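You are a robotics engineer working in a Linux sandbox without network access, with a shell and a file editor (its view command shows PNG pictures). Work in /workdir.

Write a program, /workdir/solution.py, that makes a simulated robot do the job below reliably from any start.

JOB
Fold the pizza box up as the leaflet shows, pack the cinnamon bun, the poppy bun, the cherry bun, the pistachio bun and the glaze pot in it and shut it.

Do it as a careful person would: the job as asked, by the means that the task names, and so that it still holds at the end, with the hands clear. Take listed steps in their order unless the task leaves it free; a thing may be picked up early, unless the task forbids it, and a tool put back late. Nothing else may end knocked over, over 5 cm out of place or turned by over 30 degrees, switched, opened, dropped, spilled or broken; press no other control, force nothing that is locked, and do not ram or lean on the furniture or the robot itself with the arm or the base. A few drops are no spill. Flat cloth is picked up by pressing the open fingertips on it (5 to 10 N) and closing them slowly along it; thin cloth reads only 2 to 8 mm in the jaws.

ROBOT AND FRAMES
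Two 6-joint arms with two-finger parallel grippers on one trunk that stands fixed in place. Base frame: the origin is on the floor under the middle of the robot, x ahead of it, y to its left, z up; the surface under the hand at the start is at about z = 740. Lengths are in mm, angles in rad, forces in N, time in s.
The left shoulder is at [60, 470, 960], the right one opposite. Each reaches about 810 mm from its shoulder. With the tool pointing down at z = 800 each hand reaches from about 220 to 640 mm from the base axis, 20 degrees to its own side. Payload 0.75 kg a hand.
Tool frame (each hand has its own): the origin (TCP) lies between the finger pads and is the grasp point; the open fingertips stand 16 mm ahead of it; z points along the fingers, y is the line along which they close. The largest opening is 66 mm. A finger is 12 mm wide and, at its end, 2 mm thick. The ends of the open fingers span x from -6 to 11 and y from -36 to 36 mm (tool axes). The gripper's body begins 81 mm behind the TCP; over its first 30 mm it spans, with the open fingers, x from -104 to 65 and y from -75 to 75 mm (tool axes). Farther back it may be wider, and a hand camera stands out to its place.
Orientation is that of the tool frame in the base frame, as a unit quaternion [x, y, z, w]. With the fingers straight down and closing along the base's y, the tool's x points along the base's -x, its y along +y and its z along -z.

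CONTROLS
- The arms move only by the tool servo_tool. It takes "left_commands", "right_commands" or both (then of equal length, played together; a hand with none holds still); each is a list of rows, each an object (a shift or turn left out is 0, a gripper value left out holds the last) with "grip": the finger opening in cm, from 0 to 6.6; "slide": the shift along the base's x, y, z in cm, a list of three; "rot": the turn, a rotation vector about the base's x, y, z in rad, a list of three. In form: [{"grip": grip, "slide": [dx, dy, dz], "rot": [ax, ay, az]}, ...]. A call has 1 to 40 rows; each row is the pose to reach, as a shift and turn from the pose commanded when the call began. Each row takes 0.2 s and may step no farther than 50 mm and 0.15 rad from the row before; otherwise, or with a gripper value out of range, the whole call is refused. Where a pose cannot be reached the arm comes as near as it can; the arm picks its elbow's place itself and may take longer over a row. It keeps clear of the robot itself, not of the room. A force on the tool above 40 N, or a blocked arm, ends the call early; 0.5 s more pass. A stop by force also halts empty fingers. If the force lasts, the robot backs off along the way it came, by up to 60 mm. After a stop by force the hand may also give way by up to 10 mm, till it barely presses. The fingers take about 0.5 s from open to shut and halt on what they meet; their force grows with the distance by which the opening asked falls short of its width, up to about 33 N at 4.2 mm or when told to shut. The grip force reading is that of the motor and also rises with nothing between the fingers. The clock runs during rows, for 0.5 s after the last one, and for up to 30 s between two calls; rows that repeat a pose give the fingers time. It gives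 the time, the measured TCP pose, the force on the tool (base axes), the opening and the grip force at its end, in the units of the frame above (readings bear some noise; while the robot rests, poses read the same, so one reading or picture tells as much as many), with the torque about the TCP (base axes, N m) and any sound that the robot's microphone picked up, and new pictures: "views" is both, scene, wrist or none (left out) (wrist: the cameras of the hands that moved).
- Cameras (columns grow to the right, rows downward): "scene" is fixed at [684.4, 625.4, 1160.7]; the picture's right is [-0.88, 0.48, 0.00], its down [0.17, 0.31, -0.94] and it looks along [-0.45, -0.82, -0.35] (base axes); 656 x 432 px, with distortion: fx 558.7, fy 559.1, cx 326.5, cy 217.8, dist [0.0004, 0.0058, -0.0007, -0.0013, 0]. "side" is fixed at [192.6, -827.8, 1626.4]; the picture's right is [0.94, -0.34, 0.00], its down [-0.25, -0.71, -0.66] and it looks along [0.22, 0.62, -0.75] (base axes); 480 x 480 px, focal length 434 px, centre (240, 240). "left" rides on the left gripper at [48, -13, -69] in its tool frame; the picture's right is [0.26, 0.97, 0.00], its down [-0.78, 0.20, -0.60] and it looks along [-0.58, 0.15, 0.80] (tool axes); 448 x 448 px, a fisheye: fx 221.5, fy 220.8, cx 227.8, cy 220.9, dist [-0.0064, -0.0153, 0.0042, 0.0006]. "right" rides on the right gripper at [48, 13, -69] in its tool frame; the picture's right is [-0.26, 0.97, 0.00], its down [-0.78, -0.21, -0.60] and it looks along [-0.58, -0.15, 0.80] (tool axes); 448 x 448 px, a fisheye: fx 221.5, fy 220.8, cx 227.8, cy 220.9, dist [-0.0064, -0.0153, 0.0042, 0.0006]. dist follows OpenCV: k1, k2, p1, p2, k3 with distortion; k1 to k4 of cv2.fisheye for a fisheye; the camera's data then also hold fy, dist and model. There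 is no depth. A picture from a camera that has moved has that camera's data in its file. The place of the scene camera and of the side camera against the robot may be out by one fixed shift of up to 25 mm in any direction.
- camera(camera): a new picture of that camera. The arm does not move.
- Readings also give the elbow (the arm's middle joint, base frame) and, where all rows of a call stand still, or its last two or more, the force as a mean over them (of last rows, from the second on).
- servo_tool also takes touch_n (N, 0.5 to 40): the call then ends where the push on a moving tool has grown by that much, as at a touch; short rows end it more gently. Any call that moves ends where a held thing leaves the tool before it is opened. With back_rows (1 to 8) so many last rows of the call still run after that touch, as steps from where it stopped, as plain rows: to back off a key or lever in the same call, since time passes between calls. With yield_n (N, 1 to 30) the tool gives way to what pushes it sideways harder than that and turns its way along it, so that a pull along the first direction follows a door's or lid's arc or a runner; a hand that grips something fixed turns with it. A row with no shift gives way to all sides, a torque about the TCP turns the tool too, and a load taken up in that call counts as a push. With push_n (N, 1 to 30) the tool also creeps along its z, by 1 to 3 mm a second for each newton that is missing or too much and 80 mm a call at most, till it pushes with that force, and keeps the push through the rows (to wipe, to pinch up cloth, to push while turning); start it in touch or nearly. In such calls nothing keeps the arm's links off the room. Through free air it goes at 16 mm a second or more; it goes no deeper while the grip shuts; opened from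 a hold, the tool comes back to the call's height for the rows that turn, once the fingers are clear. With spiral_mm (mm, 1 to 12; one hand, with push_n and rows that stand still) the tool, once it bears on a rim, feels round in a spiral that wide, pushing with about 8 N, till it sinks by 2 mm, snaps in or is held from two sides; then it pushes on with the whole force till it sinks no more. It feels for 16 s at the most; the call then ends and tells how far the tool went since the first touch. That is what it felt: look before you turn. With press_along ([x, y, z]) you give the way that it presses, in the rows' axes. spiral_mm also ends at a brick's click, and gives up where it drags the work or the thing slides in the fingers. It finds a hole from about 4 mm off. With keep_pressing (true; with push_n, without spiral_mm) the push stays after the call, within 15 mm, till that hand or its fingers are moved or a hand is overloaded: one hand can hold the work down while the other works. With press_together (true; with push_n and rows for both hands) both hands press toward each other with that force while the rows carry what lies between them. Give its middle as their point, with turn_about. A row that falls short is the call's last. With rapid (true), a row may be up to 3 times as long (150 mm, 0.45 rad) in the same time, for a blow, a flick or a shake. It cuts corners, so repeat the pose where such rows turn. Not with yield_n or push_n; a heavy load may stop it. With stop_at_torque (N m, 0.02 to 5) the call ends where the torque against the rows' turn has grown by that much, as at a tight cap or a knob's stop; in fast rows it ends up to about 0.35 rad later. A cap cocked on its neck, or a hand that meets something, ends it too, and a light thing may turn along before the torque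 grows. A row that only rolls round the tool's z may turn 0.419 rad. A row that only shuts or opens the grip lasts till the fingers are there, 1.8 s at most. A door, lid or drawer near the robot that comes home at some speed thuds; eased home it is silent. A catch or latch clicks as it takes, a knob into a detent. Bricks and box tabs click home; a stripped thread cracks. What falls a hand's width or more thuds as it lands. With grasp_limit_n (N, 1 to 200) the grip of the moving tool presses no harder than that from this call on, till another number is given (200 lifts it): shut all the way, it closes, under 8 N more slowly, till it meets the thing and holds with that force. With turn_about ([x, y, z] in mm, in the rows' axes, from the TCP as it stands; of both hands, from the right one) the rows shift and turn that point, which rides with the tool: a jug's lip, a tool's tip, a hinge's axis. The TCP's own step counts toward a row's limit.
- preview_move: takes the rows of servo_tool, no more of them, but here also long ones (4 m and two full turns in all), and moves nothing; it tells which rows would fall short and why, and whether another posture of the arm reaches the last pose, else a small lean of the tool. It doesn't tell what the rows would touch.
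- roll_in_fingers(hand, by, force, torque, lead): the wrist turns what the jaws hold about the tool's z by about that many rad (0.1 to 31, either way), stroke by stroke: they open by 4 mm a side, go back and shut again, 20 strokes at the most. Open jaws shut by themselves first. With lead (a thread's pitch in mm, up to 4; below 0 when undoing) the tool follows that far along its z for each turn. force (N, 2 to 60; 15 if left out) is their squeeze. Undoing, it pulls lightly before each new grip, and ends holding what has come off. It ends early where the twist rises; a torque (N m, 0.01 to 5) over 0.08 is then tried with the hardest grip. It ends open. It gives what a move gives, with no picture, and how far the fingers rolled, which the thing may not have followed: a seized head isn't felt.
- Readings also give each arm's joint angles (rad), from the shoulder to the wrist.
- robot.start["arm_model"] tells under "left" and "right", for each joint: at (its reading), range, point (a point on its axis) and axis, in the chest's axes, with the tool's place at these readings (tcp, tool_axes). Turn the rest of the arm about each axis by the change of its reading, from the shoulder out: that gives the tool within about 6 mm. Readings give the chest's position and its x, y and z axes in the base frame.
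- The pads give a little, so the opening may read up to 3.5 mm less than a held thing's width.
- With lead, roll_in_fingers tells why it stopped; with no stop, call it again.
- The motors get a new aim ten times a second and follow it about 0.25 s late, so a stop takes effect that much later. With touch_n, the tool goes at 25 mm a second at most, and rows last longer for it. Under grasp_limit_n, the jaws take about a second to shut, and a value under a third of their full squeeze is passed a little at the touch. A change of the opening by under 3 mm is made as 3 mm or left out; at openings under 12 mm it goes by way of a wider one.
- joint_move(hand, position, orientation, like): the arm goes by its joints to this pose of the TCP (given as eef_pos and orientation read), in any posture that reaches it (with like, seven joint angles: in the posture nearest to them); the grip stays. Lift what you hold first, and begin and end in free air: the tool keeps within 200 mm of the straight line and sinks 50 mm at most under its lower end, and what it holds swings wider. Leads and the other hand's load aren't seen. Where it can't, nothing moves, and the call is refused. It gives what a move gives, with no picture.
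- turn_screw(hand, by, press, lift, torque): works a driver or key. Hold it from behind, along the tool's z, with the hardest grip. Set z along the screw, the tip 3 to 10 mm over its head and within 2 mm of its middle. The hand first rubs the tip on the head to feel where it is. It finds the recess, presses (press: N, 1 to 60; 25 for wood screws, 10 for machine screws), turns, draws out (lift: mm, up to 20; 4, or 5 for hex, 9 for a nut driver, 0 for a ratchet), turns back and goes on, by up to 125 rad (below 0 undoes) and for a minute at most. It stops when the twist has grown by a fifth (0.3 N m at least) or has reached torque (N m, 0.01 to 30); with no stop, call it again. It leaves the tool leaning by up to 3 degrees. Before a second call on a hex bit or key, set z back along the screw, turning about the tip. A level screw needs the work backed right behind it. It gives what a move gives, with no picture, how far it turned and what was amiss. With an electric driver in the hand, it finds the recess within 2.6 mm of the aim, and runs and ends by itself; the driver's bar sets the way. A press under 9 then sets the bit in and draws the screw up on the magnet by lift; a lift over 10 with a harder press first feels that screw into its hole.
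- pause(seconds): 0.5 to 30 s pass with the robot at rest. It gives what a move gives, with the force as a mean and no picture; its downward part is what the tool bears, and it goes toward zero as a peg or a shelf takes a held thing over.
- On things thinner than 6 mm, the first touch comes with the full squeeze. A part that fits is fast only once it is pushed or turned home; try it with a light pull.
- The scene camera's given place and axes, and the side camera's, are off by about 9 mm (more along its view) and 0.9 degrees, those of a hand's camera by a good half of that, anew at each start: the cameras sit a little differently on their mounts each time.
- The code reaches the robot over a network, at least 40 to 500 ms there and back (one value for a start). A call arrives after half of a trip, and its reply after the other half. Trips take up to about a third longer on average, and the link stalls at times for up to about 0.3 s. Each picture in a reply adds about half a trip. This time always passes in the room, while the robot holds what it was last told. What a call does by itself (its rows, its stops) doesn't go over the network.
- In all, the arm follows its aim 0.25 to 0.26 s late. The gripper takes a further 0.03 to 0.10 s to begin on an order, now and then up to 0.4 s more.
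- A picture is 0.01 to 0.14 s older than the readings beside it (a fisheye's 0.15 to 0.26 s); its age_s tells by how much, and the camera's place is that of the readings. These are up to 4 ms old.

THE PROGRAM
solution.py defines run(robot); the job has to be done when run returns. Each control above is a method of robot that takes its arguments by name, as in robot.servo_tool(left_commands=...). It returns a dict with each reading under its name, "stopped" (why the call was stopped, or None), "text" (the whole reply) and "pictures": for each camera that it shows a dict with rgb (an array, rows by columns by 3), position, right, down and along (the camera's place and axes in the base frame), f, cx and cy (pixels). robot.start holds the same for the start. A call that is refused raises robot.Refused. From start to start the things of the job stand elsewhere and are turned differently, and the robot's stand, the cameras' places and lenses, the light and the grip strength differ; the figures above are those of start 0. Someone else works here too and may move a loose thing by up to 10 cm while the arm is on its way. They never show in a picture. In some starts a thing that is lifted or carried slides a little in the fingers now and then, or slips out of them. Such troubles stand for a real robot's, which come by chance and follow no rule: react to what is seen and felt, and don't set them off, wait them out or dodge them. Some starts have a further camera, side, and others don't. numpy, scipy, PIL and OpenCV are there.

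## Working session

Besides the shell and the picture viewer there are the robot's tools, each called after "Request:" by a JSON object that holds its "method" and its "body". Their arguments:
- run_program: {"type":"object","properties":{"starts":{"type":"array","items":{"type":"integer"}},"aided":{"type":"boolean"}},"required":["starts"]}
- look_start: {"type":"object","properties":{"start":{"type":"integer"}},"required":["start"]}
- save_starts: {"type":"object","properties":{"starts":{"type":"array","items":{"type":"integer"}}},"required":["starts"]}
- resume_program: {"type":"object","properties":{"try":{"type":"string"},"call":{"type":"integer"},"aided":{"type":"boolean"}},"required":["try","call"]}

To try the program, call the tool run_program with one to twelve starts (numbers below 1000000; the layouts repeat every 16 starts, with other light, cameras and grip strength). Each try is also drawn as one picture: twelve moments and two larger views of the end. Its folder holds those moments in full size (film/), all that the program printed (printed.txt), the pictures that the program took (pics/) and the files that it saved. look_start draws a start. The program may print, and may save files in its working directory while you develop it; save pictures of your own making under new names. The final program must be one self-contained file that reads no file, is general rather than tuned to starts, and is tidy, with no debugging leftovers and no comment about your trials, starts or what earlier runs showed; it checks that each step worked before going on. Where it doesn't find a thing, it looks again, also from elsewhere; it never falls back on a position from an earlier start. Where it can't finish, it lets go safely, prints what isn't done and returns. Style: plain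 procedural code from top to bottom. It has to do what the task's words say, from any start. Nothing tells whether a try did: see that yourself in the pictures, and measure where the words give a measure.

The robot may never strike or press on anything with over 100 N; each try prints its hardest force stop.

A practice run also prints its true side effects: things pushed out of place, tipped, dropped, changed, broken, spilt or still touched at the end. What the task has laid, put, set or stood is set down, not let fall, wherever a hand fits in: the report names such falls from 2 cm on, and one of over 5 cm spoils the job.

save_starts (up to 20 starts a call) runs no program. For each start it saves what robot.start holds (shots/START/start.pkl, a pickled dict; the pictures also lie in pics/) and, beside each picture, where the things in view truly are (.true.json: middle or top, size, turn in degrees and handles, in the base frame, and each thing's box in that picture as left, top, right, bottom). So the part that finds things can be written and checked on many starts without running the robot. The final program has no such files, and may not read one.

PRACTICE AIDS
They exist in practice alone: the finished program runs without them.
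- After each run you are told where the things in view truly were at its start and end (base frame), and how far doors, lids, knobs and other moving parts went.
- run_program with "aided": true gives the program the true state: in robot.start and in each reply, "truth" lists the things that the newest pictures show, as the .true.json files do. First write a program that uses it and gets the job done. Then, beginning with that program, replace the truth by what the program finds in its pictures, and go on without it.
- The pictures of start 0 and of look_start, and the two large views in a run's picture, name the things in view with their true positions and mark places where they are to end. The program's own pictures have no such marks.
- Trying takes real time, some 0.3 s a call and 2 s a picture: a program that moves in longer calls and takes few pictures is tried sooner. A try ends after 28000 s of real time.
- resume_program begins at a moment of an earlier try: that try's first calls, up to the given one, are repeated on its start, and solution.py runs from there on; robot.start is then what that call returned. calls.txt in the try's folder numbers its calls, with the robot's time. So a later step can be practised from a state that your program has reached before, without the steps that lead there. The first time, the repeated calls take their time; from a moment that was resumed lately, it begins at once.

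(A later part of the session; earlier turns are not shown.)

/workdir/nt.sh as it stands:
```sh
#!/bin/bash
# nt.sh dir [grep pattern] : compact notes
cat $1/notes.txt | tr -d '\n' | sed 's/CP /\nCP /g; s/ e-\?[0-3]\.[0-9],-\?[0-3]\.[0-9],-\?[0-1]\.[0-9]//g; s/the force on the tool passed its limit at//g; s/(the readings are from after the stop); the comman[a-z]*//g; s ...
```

Request:
{"method": "run_program", "body": {"starts": [114,116,123,139,130,132], "aided": true}}

```text
start 114: the program ran to its end; ended at 2073 s after 938 calls; force stops 0; side effects: none; picture: runs/080_start114/film.png
truly, at the start (base frame, mm): pizza box middle [433.0, -201.0, 741.0], turned 170.0 degrees; cinnamon bun middle [394.0, 164.0, 762.0]; pizza box inside top [433.0, -203.0, 743.0], turned 170.0 degrees; poppy bun middle [398.0, 254.0, 762.0]; cherry bun middle [484.0, 160.0, 762.0]; pistachio bun middle [488.0, 249.0, 762.0]; glaze pot middle [574.0, 156.0, 764.0], turned -93.0 degrees; pizza box right side middle [317.0, -181.0, 741.0], turned to 0.0 degrees (shut 90.0, open 0.0); pizza box right front ear middle [338.0, -60.0, 741.0], turned to -0.0 degrees (shut 90.0, open 0.0); dark serving board middle [486.0, 205.0, 745.0], turned -93.0 degrees; pizza box front wall middle [454.0, -80.0, 741.0], turned to -0.0 degrees (shut 90.0, open 0.0); pizza box wall top middle [460.0, -50.0, 741.0], turned to -0.0 degrees (shut 90.0, open 0.0); pizza box inner wall middle [465.0, -21.0, 741.0], turned to -0.0 degrees (shut 90.0, open 0.0); pizza box right back ear middle [296.0, -302.0, 741.0], turned to 0.0 degrees (shut 90.0, open 0.0); pizza box back wall middle [412.0, -323.0, 741.0], turned to -0.0 degrees (shut 90.0, open 0.0); pizza box left side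 middle [550.0, -221.0, 741.0], turned to 0.0 degrees (shut 90.0, open 0.0)
truly, at the end (base frame, mm): pizza box middle [336.0, -1.0, 741.0], turned 179.0 degrees; cinnamon bun middle [295.0, -48.0, 755.0]; pizza box inside top [336.0, -2.0, 743.0], turned 179.0 degrees; poppy bun middle [378.0, -46.0, 755.0]; cherry bun middle [378.0, 40.0, 755.0]; pistachio bun middle [296.0, 40.0, 755.0]; glaze pot middle [337.0, -6.0, 757.0], turned -154.0 degrees; dark serving board middle [486.0, 205.0, 745.0], turned -93.0 degrees; pizza box wall top middle [337.0, 93.0, 795.0], turned to 80.3 degrees (shut 90.0, open 0.0); pizza box front wall middle [337.0, 96.0, 768.0], turned to 89.6 degrees (shut 90.0, open 0.0); pizza box inner wall middle [337.0, 89.0, 770.0], turned to 98.8 degrees (shut 90.0, open 0.0); pizza box right front ear middle [275.0, 94.0, 768.0], turned to 89.6 degrees (shut 90.0, open 0.0); pizza box left front ear middle [400.0, 92.0, 768.0], turned to 89.6 degrees (shut 90.0, open 0.0); pizza box lid flap middle [337.0, 86.0, 766.0], turned to 88.7 degrees (shut 90.0, open 0.0); pizza box back wall middle [334.0, -97.0, 768.0], turned to 90.4 degrees (shut 90.0, open 0.0); pizza box left back ear middle [396.0, -95.0, 768.0], turned to 90.0 degrees (shut 90.0, open 0.0)
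truly, parts that move: pizza box right side turns from 90 (shut) to 0 (open) degrees: 0 at the start, 0 to 140.7 on the way, 89.5 at the end; pizza box right front ear turns from 90 (shut) to 0 (open) degrees: -0 at the start, -9.6 to 145.6 on the way, 89.6 at the end; pizza box front wall turns from 90 (shut) to 0 (open) degrees: -0 at the start, -0.1 to 91.4 on the way, 89.6 at the end; pizza box wall top turns from 90 (shut) to 0 (open) degrees: -0 at the start, -0 to 97.4 on the way, 80.3 at the end; pizza box inner wall turns from 90 (shut) to 0 (open) degrees: -0 at the start, -1.4 to 108.8 on the way, 98.8 at the end; pizza box right back ear turns from 90 (shut) to 0 (open) degrees: 0 at the start, -9.9 to 145.6 on the way, 90 at the end; pizza box back wall turns from 90 (shut) to 0 (open) degrees: -0 at the start, -1 to 90.4 on the way, 90.4 at the end; pizza box left side turns from 90 (shut) to 0 (open) degrees: 0 at the start, 0 to 140.8 on the way, 89.5 at the end

start 116: the program ran to its end; ended at 1558 s after 696 calls; force stops 1, the hardest at 40 N; side effects: bun box lid is still touched; bun box right dust is still touched; bun box does not stay where it was left; picture: runs/080_start116/film.png
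truly, at the start (base frame, mm): pizza box middle [489.0, -118.0, 741.0], turned -175.0 degrees; cinnamon bun middle [387.0, 153.0, 762.0]; pizza box inside top [489.0, -120.0, 743.0], turned -175.0 degrees; poppy bun middle [383.0, 243.0, 762.0]; cherry bun middle [477.0, 157.0, 762.0]; pistachio bun middle [472.0, 247.0, 762.0]; glaze pot middle [567.0, 161.0, 764.0], turned -87.0 degrees; pizza box right front ear middle [362.0, -5.0, 741.0], turned to -0.0 degrees (shut 90.0, open 0.0); pizza box right side middle [372.0, -127.0, 741.0], turned to 0.0 degrees (shut 90.0, open 0.0); pizza box front wall middle [479.0, 5.0, 741.0], turned to -0.0 degrees (shut 90.0, open 0.0); pizza box wall top middle [477.0, 35.0, 741.0], turned to -0.0 degrees (shut 90.0, open 0.0); pizza box inner wall middle [475.0, 64.0, 741.0], turned to 0.0 degrees (shut 90.0, open 0.0); pizza box right back ear middle [381.0, -249.0, 741.0], turned to 0.0 degrees (shut 90.0, open 0.0); dark serving board middle [474.0, 202.0, 745.0], turned -87.0 degrees; pizza box back wall middle [499.0, -241.0, 741.0], turned to -0.0 degrees (shut 90.0, open 0.0); pizza box left front ear middle [597.0, 14.0, 741.0], turned to -0.0 degrees (shut 90.0, open 0.0)
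truly, at the end (base frame, mm): pizza box middle [570.0, -572.0, 1037.0], turned 86.0 degrees; cinnamon bun middle [381.0, 169.0, 761.0]; pizza box inside top [568.0, -571.0, 1038.0], turned 86.0 degrees; poppy bun middle [383.0, 243.0, 762.0]; cherry bun middle [477.0, 157.0, 762.0]; pistachio bun middle [472.0, 247.0, 762.0]; glaze pot middle [566.0, 161.0, 764.0], turned -87.0 degrees; pizza box right lid wing middle [329.0, -499.0, 949.0], turned to 35.3 degrees (shut 90.0, open 0.0); pizza box lid middle [329.0, -555.0, 1038.0], turned to -2.5 degrees (shut 90.0, open 0.0); pizza box lid flap middle [236.0, -532.0, 1045.0], turned to 83.6 degrees (shut 90.0, open 0.0); pizza box right back ear middle [479.0, -511.0, 994.0], turned to 85.1 degrees (shut 90.0, open 0.0); pizza box back wall middle [447.0, -560.0, 1039.0], turned to -1.6 degrees (shut 90.0, open 0.0); pizza box left lid wing middle [323.0, -601.0, 1135.0], turned to 0.4 degrees (shut 90.0, open 0.0); pizza box left back ear middle [475.0, -565.0, 1107.0], turned to 83.2 degrees (shut 90.0, open 0.0); pizza box right side middle [575.0, -509.0, 966.0], turned to 88.7 degrees (shut 90.0, open 0.0); pizza box left side middle [570.0, -588.0, 1132.0], turned to 88.7 degrees (shut 90.0, open 0.0)
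truly, parts that move: pizza box right front ear turns from 90 (shut) to 0 (open) degrees: -0 at the start, -6.6 to 144.8 on the way, 89.6 at the end; pizza box right side turns from 90 (shut) to 0 (open) degrees: 0 at the start, 0 to 139 on the way, 88.7 at the end; pizza box front wall turns from 90 (shut) to 0 (open) degrees: -0 at the start, -0.1 to 91.5 on the way, 89.5 at the end; pizza box wall top turns from 90 (shut) to 0 (open) degrees: -0 at the start, -0.1 to 98.3 on the way, 80.1 at the end; pizza box inner wall turns from 90 (shut) to 0 (open) degrees: 0 at the start, -3.7 to 108.8 on the way, 99.1 at the end; pizza box right back ear turns from 90 (shut) to 0 (open) degrees: 0 at the start, -6.8 to 146.7 on the way, 85.1 at the end; pizza box back wall turns from 90 (shut) to 0 (open) degrees: -0 at the start, -4.9 to 10.7 on the way, -1.6 at the end; pizza box left front ear turns from 90 (shut) to 0 (open) degrees: -0 at the start, -11.3 to 142.5 on the way, 89.6 at the end

start 123: the program ran to its end; ended at 1987 s after 929 calls; force stops 0; side effects: bun box lid is still touched; bun box right dust is still touched; picture: runs/080_start123/film.png
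truly, at the start (base frame, mm): pizza box middle [360.0, -155.0, 741.0], turned -167.0 degrees; cinnamon bun middle [324.0, 124.0, 762.0]; pizza box inside top [361.0, -157.0, 743.0], turned -167.0 degrees; poppy bun middle [311.0, 213.0, 762.0]; cherry bun middle [414.0, 137.0, 762.0]; pistachio bun middle [400.0, 226.0, 762.0]; glaze pot middle [502.0, 150.0, 764.0], turned -82.0 degrees; pizza box front wall middle [332.0, -35.0, 741.0], turned to -0.0 degrees (shut 90.0, open 0.0); pizza box wall top middle [325.0, -6.0, 741.0], turned to -0.0 degrees (shut 90.0, open 0.0); pizza box inner wall middle [319.0, 23.0, 741.0], turned to 0.0 degrees (shut 90.0, open 0.0); pizza box right front ear middle [217.0, -63.0, 741.0], turned to -0.0 degrees (shut 90.0, open 0.0); pizza box right side middle [245.0, -182.0, 741.0], turned to 0.0 degrees (shut 90.0, open 0.0); pizza box left front ear middle [447.0, -9.0, 741.0], turned to -0.0 degrees (shut 90.0, open 0.0); pizza box left side middle [475.0, -128.0, 741.0], turned to 0.0 degrees (shut 90.0, open 0.0); pizza box back wall middle [388.0, -275.0, 741.0], turned to -0.0 degrees (shut 90.0, open 0.0); dark serving board middle [407.0, 182.0, 745.0], turned -82.0 degrees
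truly, at the end (base frame, mm): pizza box middle [569.0, -521.0, 1031.0], turned 100.0 degrees; cinnamon bun middle [350.0, 116.0, 762.0]; pizza box inside top [568.0, -520.0, 1031.0], turned 100.0 degrees; poppy bun middle [311.0, 213.0, 762.0]; cherry bun middle [414.0, 137.0, 762.0]; pistachio bun middle [400.0, 226.0, 762.0]; glaze pot middle [502.0, 150.0, 764.0], turned -82.0 degrees; pizza box right lid wing middle [319.0, -494.0, 948.0], turned to 30.6 degrees (shut 90.0, open 0.0); pizza box lid middle [330.0, -547.0, 1038.0], turned to 7.9 degrees (shut 90.0, open 0.0); pizza box right back ear middle [466.0, -485.0, 986.0], turned to 83.7 degrees (shut 90.0, open 0.0); pizza box lid flap middle [237.0, -531.0, 1053.0], turned to 84.1 degrees (shut 90.0, open 0.0); pizza box back wall middle [448.0, -540.0, 1032.0], turned to -0.7 degrees (shut 90.0, open 0.0); pizza box left back ear middle [475.0, -538.0, 1100.0], turned to 83.4 degrees (shut 90.0, open 0.0); pizza box left lid wing middle [335.0, -593.0, 1136.0], turned to 0.3 degrees (shut 90.0, open 0.0); pizza box right side middle [559.0, -458.0, 959.0], turned to 88.7 degrees (shut 90.0, open 0.0); pizza box left side middle [573.0, -536.0, 1125.0], turned to 88.7 degrees (shut 90.0, open 0.0)
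truly, parts that move: pizza box front wall turns from 90 (shut) to 0 (open) degrees: -0 at the start, -0.1 to 91.4 on the way, 89.5 at the end; pizza box wall top turns from 90 (shut) to 0 (open) degrees: -0 at the start, -0 to 103.2 on the way, 80 at the end; pizza box inner wall turns from 90 (shut) to 0 (open) degrees: 0 at the start, -3.5 to 108.1 on the way, 99.1 at the end; pizza box right front ear turns from 90 (shut) to 0 (open) degrees: -0 at the start, -6.9 to 146.1 on the way, 89.6 at the end; pizza box right side turns from 90 (shut) to 0 (open) degrees: 0 at the start, 0 to 139.4 on the way, 88.7 at the end; pizza box left front ear turns from 90 (shut) to 0 (open) degrees: -0 at the start, -9.6 to 140.7 on the way, 89.6 at the end; pizza box left side turns from 90 (shut) to 0 (open) degrees: 0 at the start, 0 to 140.7 on the way, 88.7 at the end; pizza box back wall turns from 90 (shut) to 0 (open) degrees: -0 at the start, -2.4 to 11.5 on the way, -0.7 at the end

start 139: the program ran to its end; ended at 2334 s after 981 calls; force stops 0; side effects: none; picture: runs/080_start139/film.png
truly, at the start (base frame, mm): pizza box middle [360.0, -155.0, 741.0], turned -167.0 degrees; cinnamon bun middle [324.0, 124.0, 762.0]; pizza box inside top [361.0, -157.0, 743.0], turned -167.0 degrees; poppy bun middle [312.0, 213.0, 762.0]; cherry bun middle [414.0, 137.0, 762.0]; pistachio bun middle [400.0, 225.0, 762.0]; glaze pot middle [502.0, 150.0, 764.0], turned -82.0 degrees; dark serving board middle [407.0, 181.0, 745.0], turned -82.0 degrees; pizza box inner wall middle [319.0, 23.0, 741.0], turned to 0.0 degrees (shut 90.0, open 0.0); pizza box right front ear middle [217.0, -63.0, 741.0], turned to -0.0 degrees (shut 90.0, open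 0.0); pizza box wall top middle [325.0, -6.0, 741.0], turned to -0.0 degrees (shut 90.0, open 0.0); pizza box right side middle [245.0, -182.0, 741.0], turned to 0.0 degrees (shut 90.0, open 0.0); pizza box front wall middle [332.0, -35.0, 741.0], turned to -0.0 degrees (shut 90.0, open 0.0); pizza box left front ear middle [447.0, -9.0, 741.0], turned to -0.0 degrees (shut 90.0, open 0.0); pizza box right back ear middle [273.0, -301.0, 741.0], turned to 0.0 degrees (shut 90.0, open 0.0); pizza box left side middle [475.0, -128.0, 741.0], turned to 0.0 degrees (shut 90.0, open 0.0)
truly, at the end (base frame, mm): pizza box middle [296.0, -37.0, 741.0], turned 179.0 degrees; cinnamon bun middle [254.0, -79.0, 755.0]; pizza box inside top [296.0, -38.0, 743.0], turned 179.0 degrees; poppy bun middle [338.0, -82.0, 755.0]; cherry bun middle [340.0, 7.0, 755.0]; pistachio bun middle [256.0, 9.0, 755.0]; glaze pot middle [299.0, -37.0, 757.0], turned -144.0 degrees; dark serving board middle [407.0, 181.0, 745.0], turned -82.0 degrees; box leaflet middle [685.0, -440.0, 873.0], turned -109.0 degrees; pizza box wall top middle [298.0, 57.0, 795.0], turned to 81.6 degrees (shut 90.0, open 0.0); pizza box front wall middle [298.0, 60.0, 768.0], turned to 89.5 degrees (shut 90.0, open 0.0); pizza box left back ear middle [357.0, -131.0, 768.0], turned to 90.0 degrees (shut 90.0, open 0.0); pizza box back wall middle [294.0, -133.0, 768.0], turned to 90.4 degrees (shut 90.0, open 0.0); pizza box left front ear middle [361.0, 56.0, 768.0], turned to 89.6 degrees (shut 90.0, open 0.0); pizza box inner wall middle [298.0, 53.0, 769.0], turned to 97.5 degrees (shut 90.0, open 0.0); pizza box lid flap middle [298.0, 50.0, 766.0], turned to 88.7 degrees (shut 90.0, open 0.0)
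truly, parts that move: pizza box inner wall turns from 90 (shut) to 0 (open) degrees: 0 at the start, -4.7 to 108.4 on the way, 97.5 at the end; pizza box right front ear turns from 90 (shut) to 0 (open) degrees: -0 at the start, -9.7 to 144.8 on the way, 89.6 at the end; pizza box wall top turns from 90 (shut) to 0 (open) degrees: -0 at the start, -0 to 104.2 on the way, 81.6 at the end; pizza box right side turns from 90 (shut) to 0 (open) degrees: 0 at the start, 0 to 140.8 on the way, 89.5 at the end; pizza box front wall turns from 90 (shut) to 0 (open) degrees: -0 at the start, -0.1 to 91.2 on the way, 89.5 at the end; pizza box left front ear turns from 90 (shut) to 0 (open) degrees: -0 at the start, -10.7 to 142.3 on the way, 89.6 at the end; pizza box right back ear turns from 90 (shut) to 0 (open) degrees: 0 at the start, -10 to 144.2 on the way, 90 at the end; pizza box left side turns from 90 (shut) to 0 (open) degrees: 0 at the start, 0 to 141.2 on the way, 89.5 at the end

start 130: the program ran to its end; ended at 2255 s after 967 calls; force stops 0; side effects: none; picture: runs/080_start130/film.png
truly, at the start (base frame, mm): pizza box middle [433.0, -201.0, 741.0], turned 170.0 degrees; cinnamon bun middle [394.0, 164.0, 762.0]; pizza box inside top [433.0, -203.0, 743.0], turned 170.0 degrees; poppy bun middle [398.0, 254.0, 762.0]; cherry bun middle [484.0, 160.0, 762.0]; pistachio bun middle [488.0, 249.0, 762.0]; glaze pot middle [574.0, 156.0, 764.0], turned -93.0 degrees; pizza box right front ear middle [338.0, -60.0, 741.0], turned to -0.0 degrees (shut 90.0, open 0.0); pizza box right side middle [317.0, -181.0, 741.0], turned to 0.0 degrees (shut 90.0, open 0.0); pizza box front wall middle [454.0, -80.0, 741.0], turned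 to -0.0 degrees (shut 90.0, open 0.0); pizza box wall top middle [460.0, -50.0, 741.0], turned to -0.0 degrees (shut 90.0, open 0.0); pizza box inner wall middle [465.0, -21.0, 741.0], turned to -0.0 degrees (shut 90.0, open 0.0); dark serving board middle [486.0, 205.0, 745.0], turned -93.0 degrees; pizza box right back ear middle [296.0, -302.0, 741.0], turned to 0.0 degrees (shut 90.0, open 0.0); pizza box left front ear middle [571.0, -101.0, 741.0], turned to -0.0 degrees (shut 90.0, open 0.0); pizza box back wall middle [412.0, -323.0, 741.0], turned to -0.0 degrees (shut 90.0, open 0.0)
truly, at the end (base frame, mm): pizza box middle [333.0, -1.0, 741.0], turned 179.0 degrees; cinnamon bun middle [292.0, -42.0, 755.0]; pizza box inside top [333.0, -3.0, 743.0], turned 179.0 degrees; poppy bun middle [375.0, -42.0, 755.0]; cherry bun middle [380.0, 44.0, 755.0]; pistachio bun middle [295.0, 39.0, 755.0]; glaze pot middle [333.0, -1.0, 757.0], turned -63.0 degrees; dark serving board middle [486.0, 205.0, 745.0], turned -93.0 degrees; pizza box wall top middle [334.0, 92.0, 795.0], turned to 80.8 degrees (shut 90.0, open 0.0); pizza box front wall middle [334.0, 96.0, 768.0], turned to 89.5 degrees (shut 90.0, open 0.0); pizza box inner wall middle [334.0, 89.0, 769.0], turned to 98.4 degrees (shut 90.0, open 0.0); pizza box left front ear middle [397.0, 92.0, 768.0], turned to 89.6 degrees (shut 90.0, open 0.0); pizza box right front ear middle [272.0, 93.0, 768.0], turned to 89.6 degrees (shut 90.0, open 0.0); pizza box lid flap middle [334.0, 85.0, 766.0], turned to 88.7 degrees (shut 90.0, open 0.0); pizza box back wall middle [332.0, -98.0, 768.0], turned to 90.4 degrees (shut 90.0, open 0.0); pizza box left back ear middle [395.0, -95.0, 768.0], turned to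 90.0 degrees (shut 90.0, open 0.0)
truly, parts that move: pizza box right front ear turns from 90 (shut) to 0 (open) degrees: -0 at the start, -10.2 to 145.7 on the way, 89.6 at the end; pizza box right side turns from 90 (shut) to 0 (open) degrees: 0 at the start, 0 to 141 on the way, 89.5 at the end; pizza box front wall turns from 90 (shut) to 0 (open) degrees: -0 at the start, -0.1 to 91.2 on the way, 89.5 at the end; pizza box wall top turns from 90 (shut) to 0 (open) degrees: -0 at the start, -0 to 104 on the way, 80.8 at the end; pizza box inner wall turns from 90 (shut) to 0 (open) degrees: -0 at the start, -3.8 to 108.9 on the way, 98.4 at the end; pizza box right back ear turns from 90 (shut) to 0 (open) degrees: 0 at the start, -10.4 to 144.9 on the way, 90 at the end; pizza box left front ear turns from 90 (shut) to 0 (open) degrees: -0 at the start, -10.1 to 142.2 on the way, 89.6 at the end; pizza box back wall turns from 90 (shut) to 0 (open) degrees: -0 at the start, -0.5 to 90.4 on the way, 90.4 at the end

start 132: the program ran to its end; ended at 2601 s after 1226 calls; force stops 1, the hardest at 40 N; side effects: none; picture: runs/080_start132/film.png
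truly, at the start (base frame, mm): pizza box middle [489.0, -118.0, 741.0], turned -175.0 degrees; cinnamon bun middle [387.0, 153.0, 762.0]; pizza box inside top [489.0, -120.0, 743.0], turned -175.0 degrees; poppy bun middle [383.0, 243.0, 762.0]; cherry bun middle [477.0, 157.0, 762.0]; pistachio bun middle [472.0, 247.0, 762.0]; glaze pot middle [567.0, 161.0, 764.0], turned -87.0 degrees; dark serving board middle [474.0, 202.0, 745.0], turned -87.0 degrees; pizza box inner wall middle [475.0, 64.0, 741.0], turned to 0.0 degrees (shut 90.0, open 0.0); pizza box wall top middle [477.0, 35.0, 741.0], turned to -0.0 degrees (shut 90.0, open 0.0); pizza box right side middle [372.0, -127.0, 741.0], turned to 0.0 degrees (shut 90.0, open 0.0); pizza box right front ear middle [362.0, -5.0, 741.0], turned to -0.0 degrees (shut 90.0, open 0.0); pizza box front wall middle [479.0, 5.0, 741.0], turned to -0.0 degrees (shut 90.0, open 0.0); pizza box right back ear middle [381.0, -249.0, 741.0], turned to 0.0 degrees (shut 90.0, open 0.0); pizza box left front ear middle [597.0, 14.0, 741.0], turned to -0.0 degrees (shut 90.0, open 0.0); pizza box back wall middle [499.0, -241.0, 741.0], turned to -0.0 degrees (shut 90.0, open 0.0)
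truly, at the end (base frame, mm): pizza box middle [340.0, 0.0, 741.0], turned 180.0 degrees; cinnamon bun middle [297.0, -43.0, 755.0]; pizza box inside top [340.0, -2.0, 743.0], turned 180.0 degrees; poppy bun middle [384.0, -47.0, 755.0]; cherry bun middle [383.0, 37.0, 755.0]; pistachio bun middle [297.0, 42.0, 755.0]; glaze pot middle [340.0, -5.0, 757.0], turned -57.0 degrees; dark serving board middle [474.0, 202.0, 745.0], turned -87.0 degrees; pizza box wall top middle [341.0, 93.0, 795.0], turned to 80.0 degrees (shut 90.0, open 0.0); pizza box front wall middle [341.0, 97.0, 768.0], turned to 89.6 degrees (shut 90.0, open 0.0); pizza box inner wall middle [341.0, 90.0, 770.0], turned to 99.1 degrees (shut 90.0, open 0.0); pizza box left front ear middle [403.0, 93.0, 768.0], turned to 89.6 degrees (shut 90.0, open 0.0); pizza box right front ear middle [278.0, 94.0, 768.0], turned to 89.6 degrees (shut 90.0, open 0.0); pizza box lid flap middle [341.0, 86.0, 766.0], turned to 88.7 degrees (shut 90.0, open 0.0); pizza box back wall middle [340.0, -96.0, 768.0], turned to 90.4 degrees (shut 90.0, open 0.0); dark trug handle middle [725.0, 440.0, 748.0], turned -90.0 degrees
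truly, parts that move: pizza box inner wall turns from 90 (shut) to 0 (open) degrees: 0 at the start, -3.9 to 108.4 on the way, 99.1 at the end; pizza box wall top turns from 90 (shut) to 0 (open) degrees: -0 at the start, -0 to 96.6 on the way, 80 at the end; pizza box right side turns from 90 (shut) to 0 (open) degrees: 0 at the start, 0 to 140.1 on the way, 89.5 at the end; pizza box right front ear turns from 90 (shut) to 0 (open) degrees: -0 at the start, -8.3 to 143.9 on the way, 89.6 at the end; pizza box front wall turns from 90 (shut) to 0 (open) degrees: -0 at the start, -0.2 to 92.3 on the way, 89.6 at the end; pizza box right back ear turns from 90 (shut) to 0 (open) degrees: 0 at the start, -8.6 to 144.3 on the way, 90 at the end; pizza box left front ear turns from 90 (shut) to 0 (open) degrees: -0 at the start, -11.3 to 141.8 on the way, 89.6 at the end; pizza box back wall turns from 90 (shut) to 0 (open) degrees: -0 at the start, -1.3 to 90.4 on the way, 90.4 at the end
```

```bash
cd /workdir && for s in 116 123 139 132 130 114; do echo "== $s"; ./nt.sh runs/080_start$s "CP raise_lid" | cut -c1-1500 | head -30; done
```

```text
== 116
CP raise_lid_flaps call 566 t=1255 box 363,-133 y180 |f 2(0) g-0.0 g1.0 c-4 t-15=7 |f 8(7) c-1 t-5=50 |f 26(25) c-9 t-2=79 |f 44(44) r2.0=89 o=142 |f 86(84) |rw 3(0) [room -25,-0.21>40 to 426,-48 y180] | g0.4 c-1 t-15=15 |rw 18(15) c-3 t-3=66 |rw 18(36) f45/7 e88.0,119.1,150.6 |rw 18(36) f7/7 e20.7,-74.9,119.9 |rw 18(35) f13/7 e-98.6,-219.0,167.1 Stopped, as the box is not to be seen. Not done: folding the lid's wings and flap, packing the buns and the pot, shutting the box.
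== 123
CP raise_lid_flaps call 812 t=1715 box 349,-142 y179 |f 1(0) g0.3 c-1 t-14=15 |f 15(15) c-1 t-5=67 |f 36(36) r2.1=89 o=143 |f 85(84) |rw 2(0) [room -26,-0.39>42 to 432,-84 y174] | g0.9 c0 t-15=18 |rw 19(18) c-4 t-2=66 |rw 19(35) f10/7 e90.2,115.4,147.9 |rw 19(34) f9/7 e5.9,-102.6,118.6 |rw 19(32) f21/7 e-282.1,-195.1,-110.4 Stopped, as the box is not to be seen. Not done: folding the lid's wings and flap, packing the buns and the pot, shutting the box.
== 139
CP raise_lid_flaps call 555 t=1363 box 345,-131 y180 |f 1(0) g0.6 c0 t-12=18 |f 18(18) c-2 t-1=80 |f 46(45) r1.7=90 o=142 |f 85(84) |rw 2(0) [room -25,-0.39>42 to 432,-84 y174] | g1.0 c-3 t-13=19 |rw 19(19) c-1 t1=84 |rw 47(47) r2.0=89 o=146 |rw 87(86) |lw 2(0) g0.9 c-0 t-15=13 |lw 15(13) c-0 t-3=61 |lw 34(32) r2.0=89 o=146 |lw 88(86) |f 85(84) [room 37,0.12>4 to 300,-42 y180] | f82/7 [room 5,0.12] 
== 132
CP raise_lid_flaps call 529 t=1193 box 360,-128 y179 |f 1(0) g0.3 c-1 t-15=18 |f 18(18) c-3 t-0=78 |f 43(43) r2.0=89 o=142 |f 85(84) |rw 3(0) [room -26,-0.23>55 to 444,-60 y180] | g0.6 c-5 t-7=36 |rw 19(17) c-7 t2=74 |rw 42(41) [room 21,0.03>57 to 444,-72 y180] | r2.0=89 o=145 |rw 87(86) |lw 3(1) g1.4 c-6 t-8=36 |lw 17(16) c-1 t-4=69 |lw 37(36) r2.0=89 o=147 |lw 88(87) |f 84(84) [room 61,0.12>6 to 330,0 y180] | f88/5 [room 7,0.12] 
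== 130
CP raise_lid_flaps call 509 t=1223 box 362,-130 y180 |f 2(0) g0.6 c-1 t-12=17 |f 17(17) c0 t-4=69 |f 36(36) r1.8=89 o=142 |f 85(84) |rw 2(0) [room -28,-0.25>40 to 426,-48 y180] | g1.1 c-0 t-15=0 |rw 2(0) g1.2 c-1 t-12=19 |rw 19(19) c-2 t2=78 |rw 44(43) r1.8=89 o=146 |rw 87(86) |lw 2(1) [room 40,0.04>44 to 480,-42 y174] | g-0.1 g1.2 c0 t-13=10 |lw 12(10) c-0 t-4=54 |lw 28(28) c-1 t-16=111 |lw 61(61) f101/2 r1.8=90 o=146 |lw 87(86) |f 85(83) [room 34,0.12>6 to 330,0 y180] | [room 7,0.12] 
== 114
CP raise_lid_flaps call 504 t=1156 box 371,-127 y180 |f 1(0) g0.8 c-1 t-14=17 |f 16(17) c-2 t-2=76 |f 43(42) r1.9=89 o=142 |f 85(84) |rw 1(0) [room -23,-0.16>42 to 432,-42 y180] | g1.0 c-1 t-15=19 |rw 21(19) c-4 t2=77 |rw 42(42) [room 38,0.03>54 to 444,-54 y180] | r1.9=90 o=146 |rw 87(86) |lw 2(0) g0.7 c-4 t-13=15 |lw 17(15) c-3 t-2=65 |lw 37(36) r1.9=89 o=146 |lw 87(86) |f 85(84) f96/2 [room 58,0.12>6 to 330,0 y180] | [room 6,0.12] 
```

```bash
cd /workdir; cat tmp/hist.py; cat res.py
```

```text
import pickle,sys,numpy as np
L=pickle.load(open('runs/%s/log.pkl'%sys.argv[1],'rb')); a,b=int(sys.argv[2]),int(sys.argv[3]); keys=sys.argv[4].split(',')
last=None
for x in L:
    if a<=x['call']<=b:
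        T=x['truth']; s=' '.join('%s=%s'%(k,('%.0f'%T['pizza box '+k]['now'] if 'pizza box '+k in x['fresh'] else '-')) for k in keys)
        p=T['pizza box']['centre'] if 'pizza box' in x['fresh'] else None
        s+=' box %s'%(p,)
        if s!=last: print(x['call'],x['hand'][0],x['tag'],s,np.round(x['box'][0][:2]),round(np.degrees(x['box'][1])))
        last=s
# res.py run tag : prints call number, writes tmp/blob.py
import sys,glob,pickle,base64
cp=pickle.load(open(sorted(glob.glob('runs/%s*/cp.pkl'%sys.argv[1]))[0],'rb'))
print({k:v[0] for k,v in cp.items()})
open('tmp/blob.py','w').write('BLOB=%r\n'%base64.b64encode(cp[sys.argv[2]][1]).decode())
```

```bash
cd /workdir && ls runs/080_start116 runs/080_start116/film; ls runs/080_start116/pics | tail -15; sed -n 655,700p runs/080_start116/calls.txt | cut -c1-200; cat tmp/lg.py
```

```text
runs/080_start116:
calls.txt
cp.pkl
film
film.png
log.pkl
notes.txt
pics
printed.txt
solution.py

runs/080_start116/film:
00_0s.png
01_51s.png
02_111s.png
03_166s.png
04_236s.png
05_375s.png
06_523s.png
07_803s.png
08_944s.png
09_1110s.png
10_1367s.png
11_1558s.png
724_right.png
727_right.json
727_right.png
739_right.json
739_right.png
743_right.json
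743_right.png
746_right.json
746_right.png
749_right.json
749_right.png
752_right.json
752_right.png
755_right.json
755_right.png
655 1446.5 s servo_tool
656 1447.5 s servo_tool
657 1449.9 s servo_tool
658 1450.9 s servo_tool
659 1457.6 s servo_tool
660 1461.1 s servo_tool
661 1465.1 s servo_tool
662 1466.3 s servo_tool
663 1471.1 s servo_tool
664 1472.2 s pause
665 1472.3 s camera
666 1476.2 s servo_tool
667 1477.3 s pause
668 1477.4 s camera
669 1485.0 s servo_tool
670 1486.0 s servo_tool
671 1487.2 s servo_tool
672 1489.6 s servo_tool
673 1496.2 s servo_tool
674 1499.8 s servo_tool
675 1504.3 s pause
676 1508.4 s servo_tool
677 1509.6 s servo_tool
678 1514.8 s servo_tool
679 1515.9 s pause
680 1516.0 s camera
681 1519.7 s servo_tool
682 1520.8 s pause
683 1520.9 s camera
684 1528.1 s servo_tool
685 1529.3 s pause
686 1529.3 s camera
687 1533.0 s servo_tool
688 1534.1 s pause
689 1534.2 s camera
690 1540.5 s servo_tool
691 1541.6 s pause
692 1541.7 s camera
693 1547.5 s servo_tool
694 1548.7 s pause
695 1548.8 s camera
696 1558.1 s servo_tool
# lg.py run first last cols [overlay] : montage of logged pictures by call number
exec(open('/workdir/off.py').read())
L=load_log(sys.argv[1]); a,b=int(sys.argv[2]),int(sys.argv[3]); S=[x for x in L if a<=x['call']<=b]
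ims=[]
for i,x in enumerate(S):
    v=view_of(x); ARM[x['hand']]['cal']=x['cal']
    if len(sys.argv)>5:
        k=[i for i,y in enumerate(L) if y is x][0]; n=next((y for y in L[k+1:] if y['tag']!=x['tag'] or y['box'][1]!=x['box'][1]),L[-1])
        BOX.update(at=n['box'][0],yaw=n['box'][1]); ANGLE.update(n['angle']); ims.append(overlay(v,int(sys.argv[5])))
    else: ims.append(x['pic']['rgb'][:,:,::-1])
mont(ims,'tmp/a.png',int(sys.argv[4]),labels=[x['call'] for x in S])
```

```bash
cd /workdir && python3 tmp/lg.py 080_start116 636 668 3 && sed -n 630,655p runs/080_start116/calls.txt | tr '\n' ';'
```

```text
630 1401.2 s servo_tool;631 1402.3 s pause;632 1402.4 s camera;633 1406.3 s servo_tool;634 1407.4 s pause;635 1407.6 s camera;636 1410.3 s servo_tool;637 1411.5 s pause;638 1411.5 s camera;639 1418.9 s servo_tool;640 1419.9 s servo_tool;641 1420.9 s servo_tool;642 1422.0 s servo_tool;643 1423.4 s servo_tool;644 1426.4 s servo_tool;645 1427.8 s servo_tool;646 1428.9 s servo_tool;647 1431.9 s servo_tool;648 1433.1 s pause;649 1433.2 s camera;650 1436.1 s servo_tool;651 1437.3 s pause;652 1437.4 s camera;653 1444.5 s servo_tool;654 1445.5 s servo_tool;655 1446.5 s servo_tool;
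```

View /workdir/tmp/a.png

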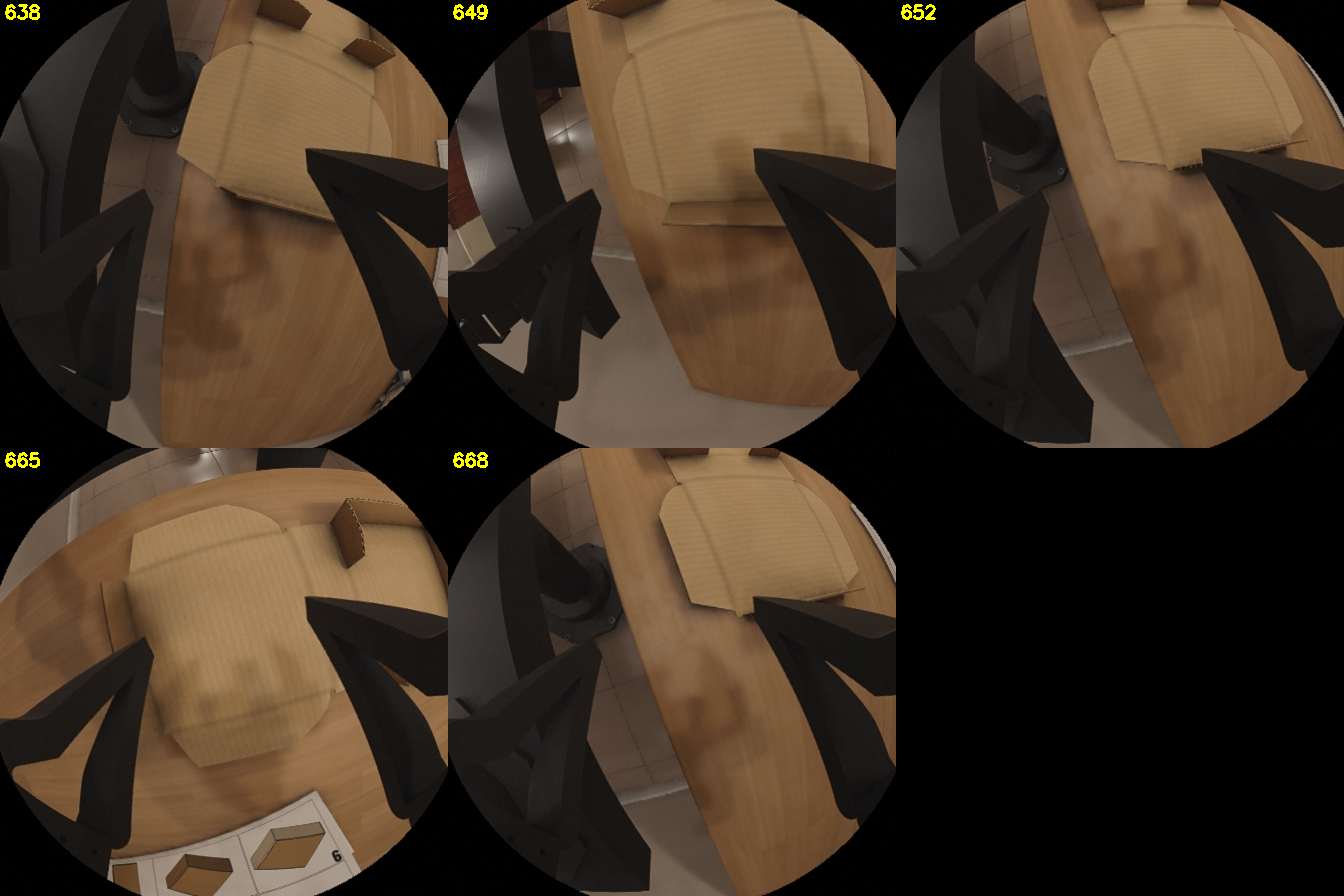

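```bash
cd /workdir && python3 tmp/lg.py 080_start116 678 686 3 && cp tmp/a.png tmp/b.png && python3 tmp/hist.py 080_start116 660 700 "right lid wing,lid,back wall" && python3 -c "
import cv2
a=cv2.imread('tmp/b.png'); cv2.imwrite('tmp/b.png',cv2.resize(a,None,fx=1.3,fy=1.3,interpolation=cv2.INTER_CUBIC))"
```

```text
665 r right wing right lid wing=15 lid=0 back wall=-0 box [444.0, -51.0, 742.0] [424. -48.] 179
680 r right wing right lid wing=36 lid=25 back wall=11 box [702.0, -291.0, 851.0] [434. -44.] 180
683 r right wing right lid wing=36 lid=16 back wall=5 box [245.0, -624.0, 831.0] [434. -44.] 180
686 r right wing right lid wing=36 lid=16 back wall=-1 box [388.0, -376.0, 1082.0] [434. -44.] 180
689 r right wing right lid wing=36 lid=6 back wall=-1 box [442.0, -390.0, 1076.0] [434. -44.] 180
692 r right wing right lid wing=36 lid=1 back wall=-3 box [336.0, -614.0, 943.0] [434. -44.] 180
695 r right wing right lid wing=35 lid=-7 back wall=-5 box [408.0, 142.0, 890.0] [434. -44.] 180
```

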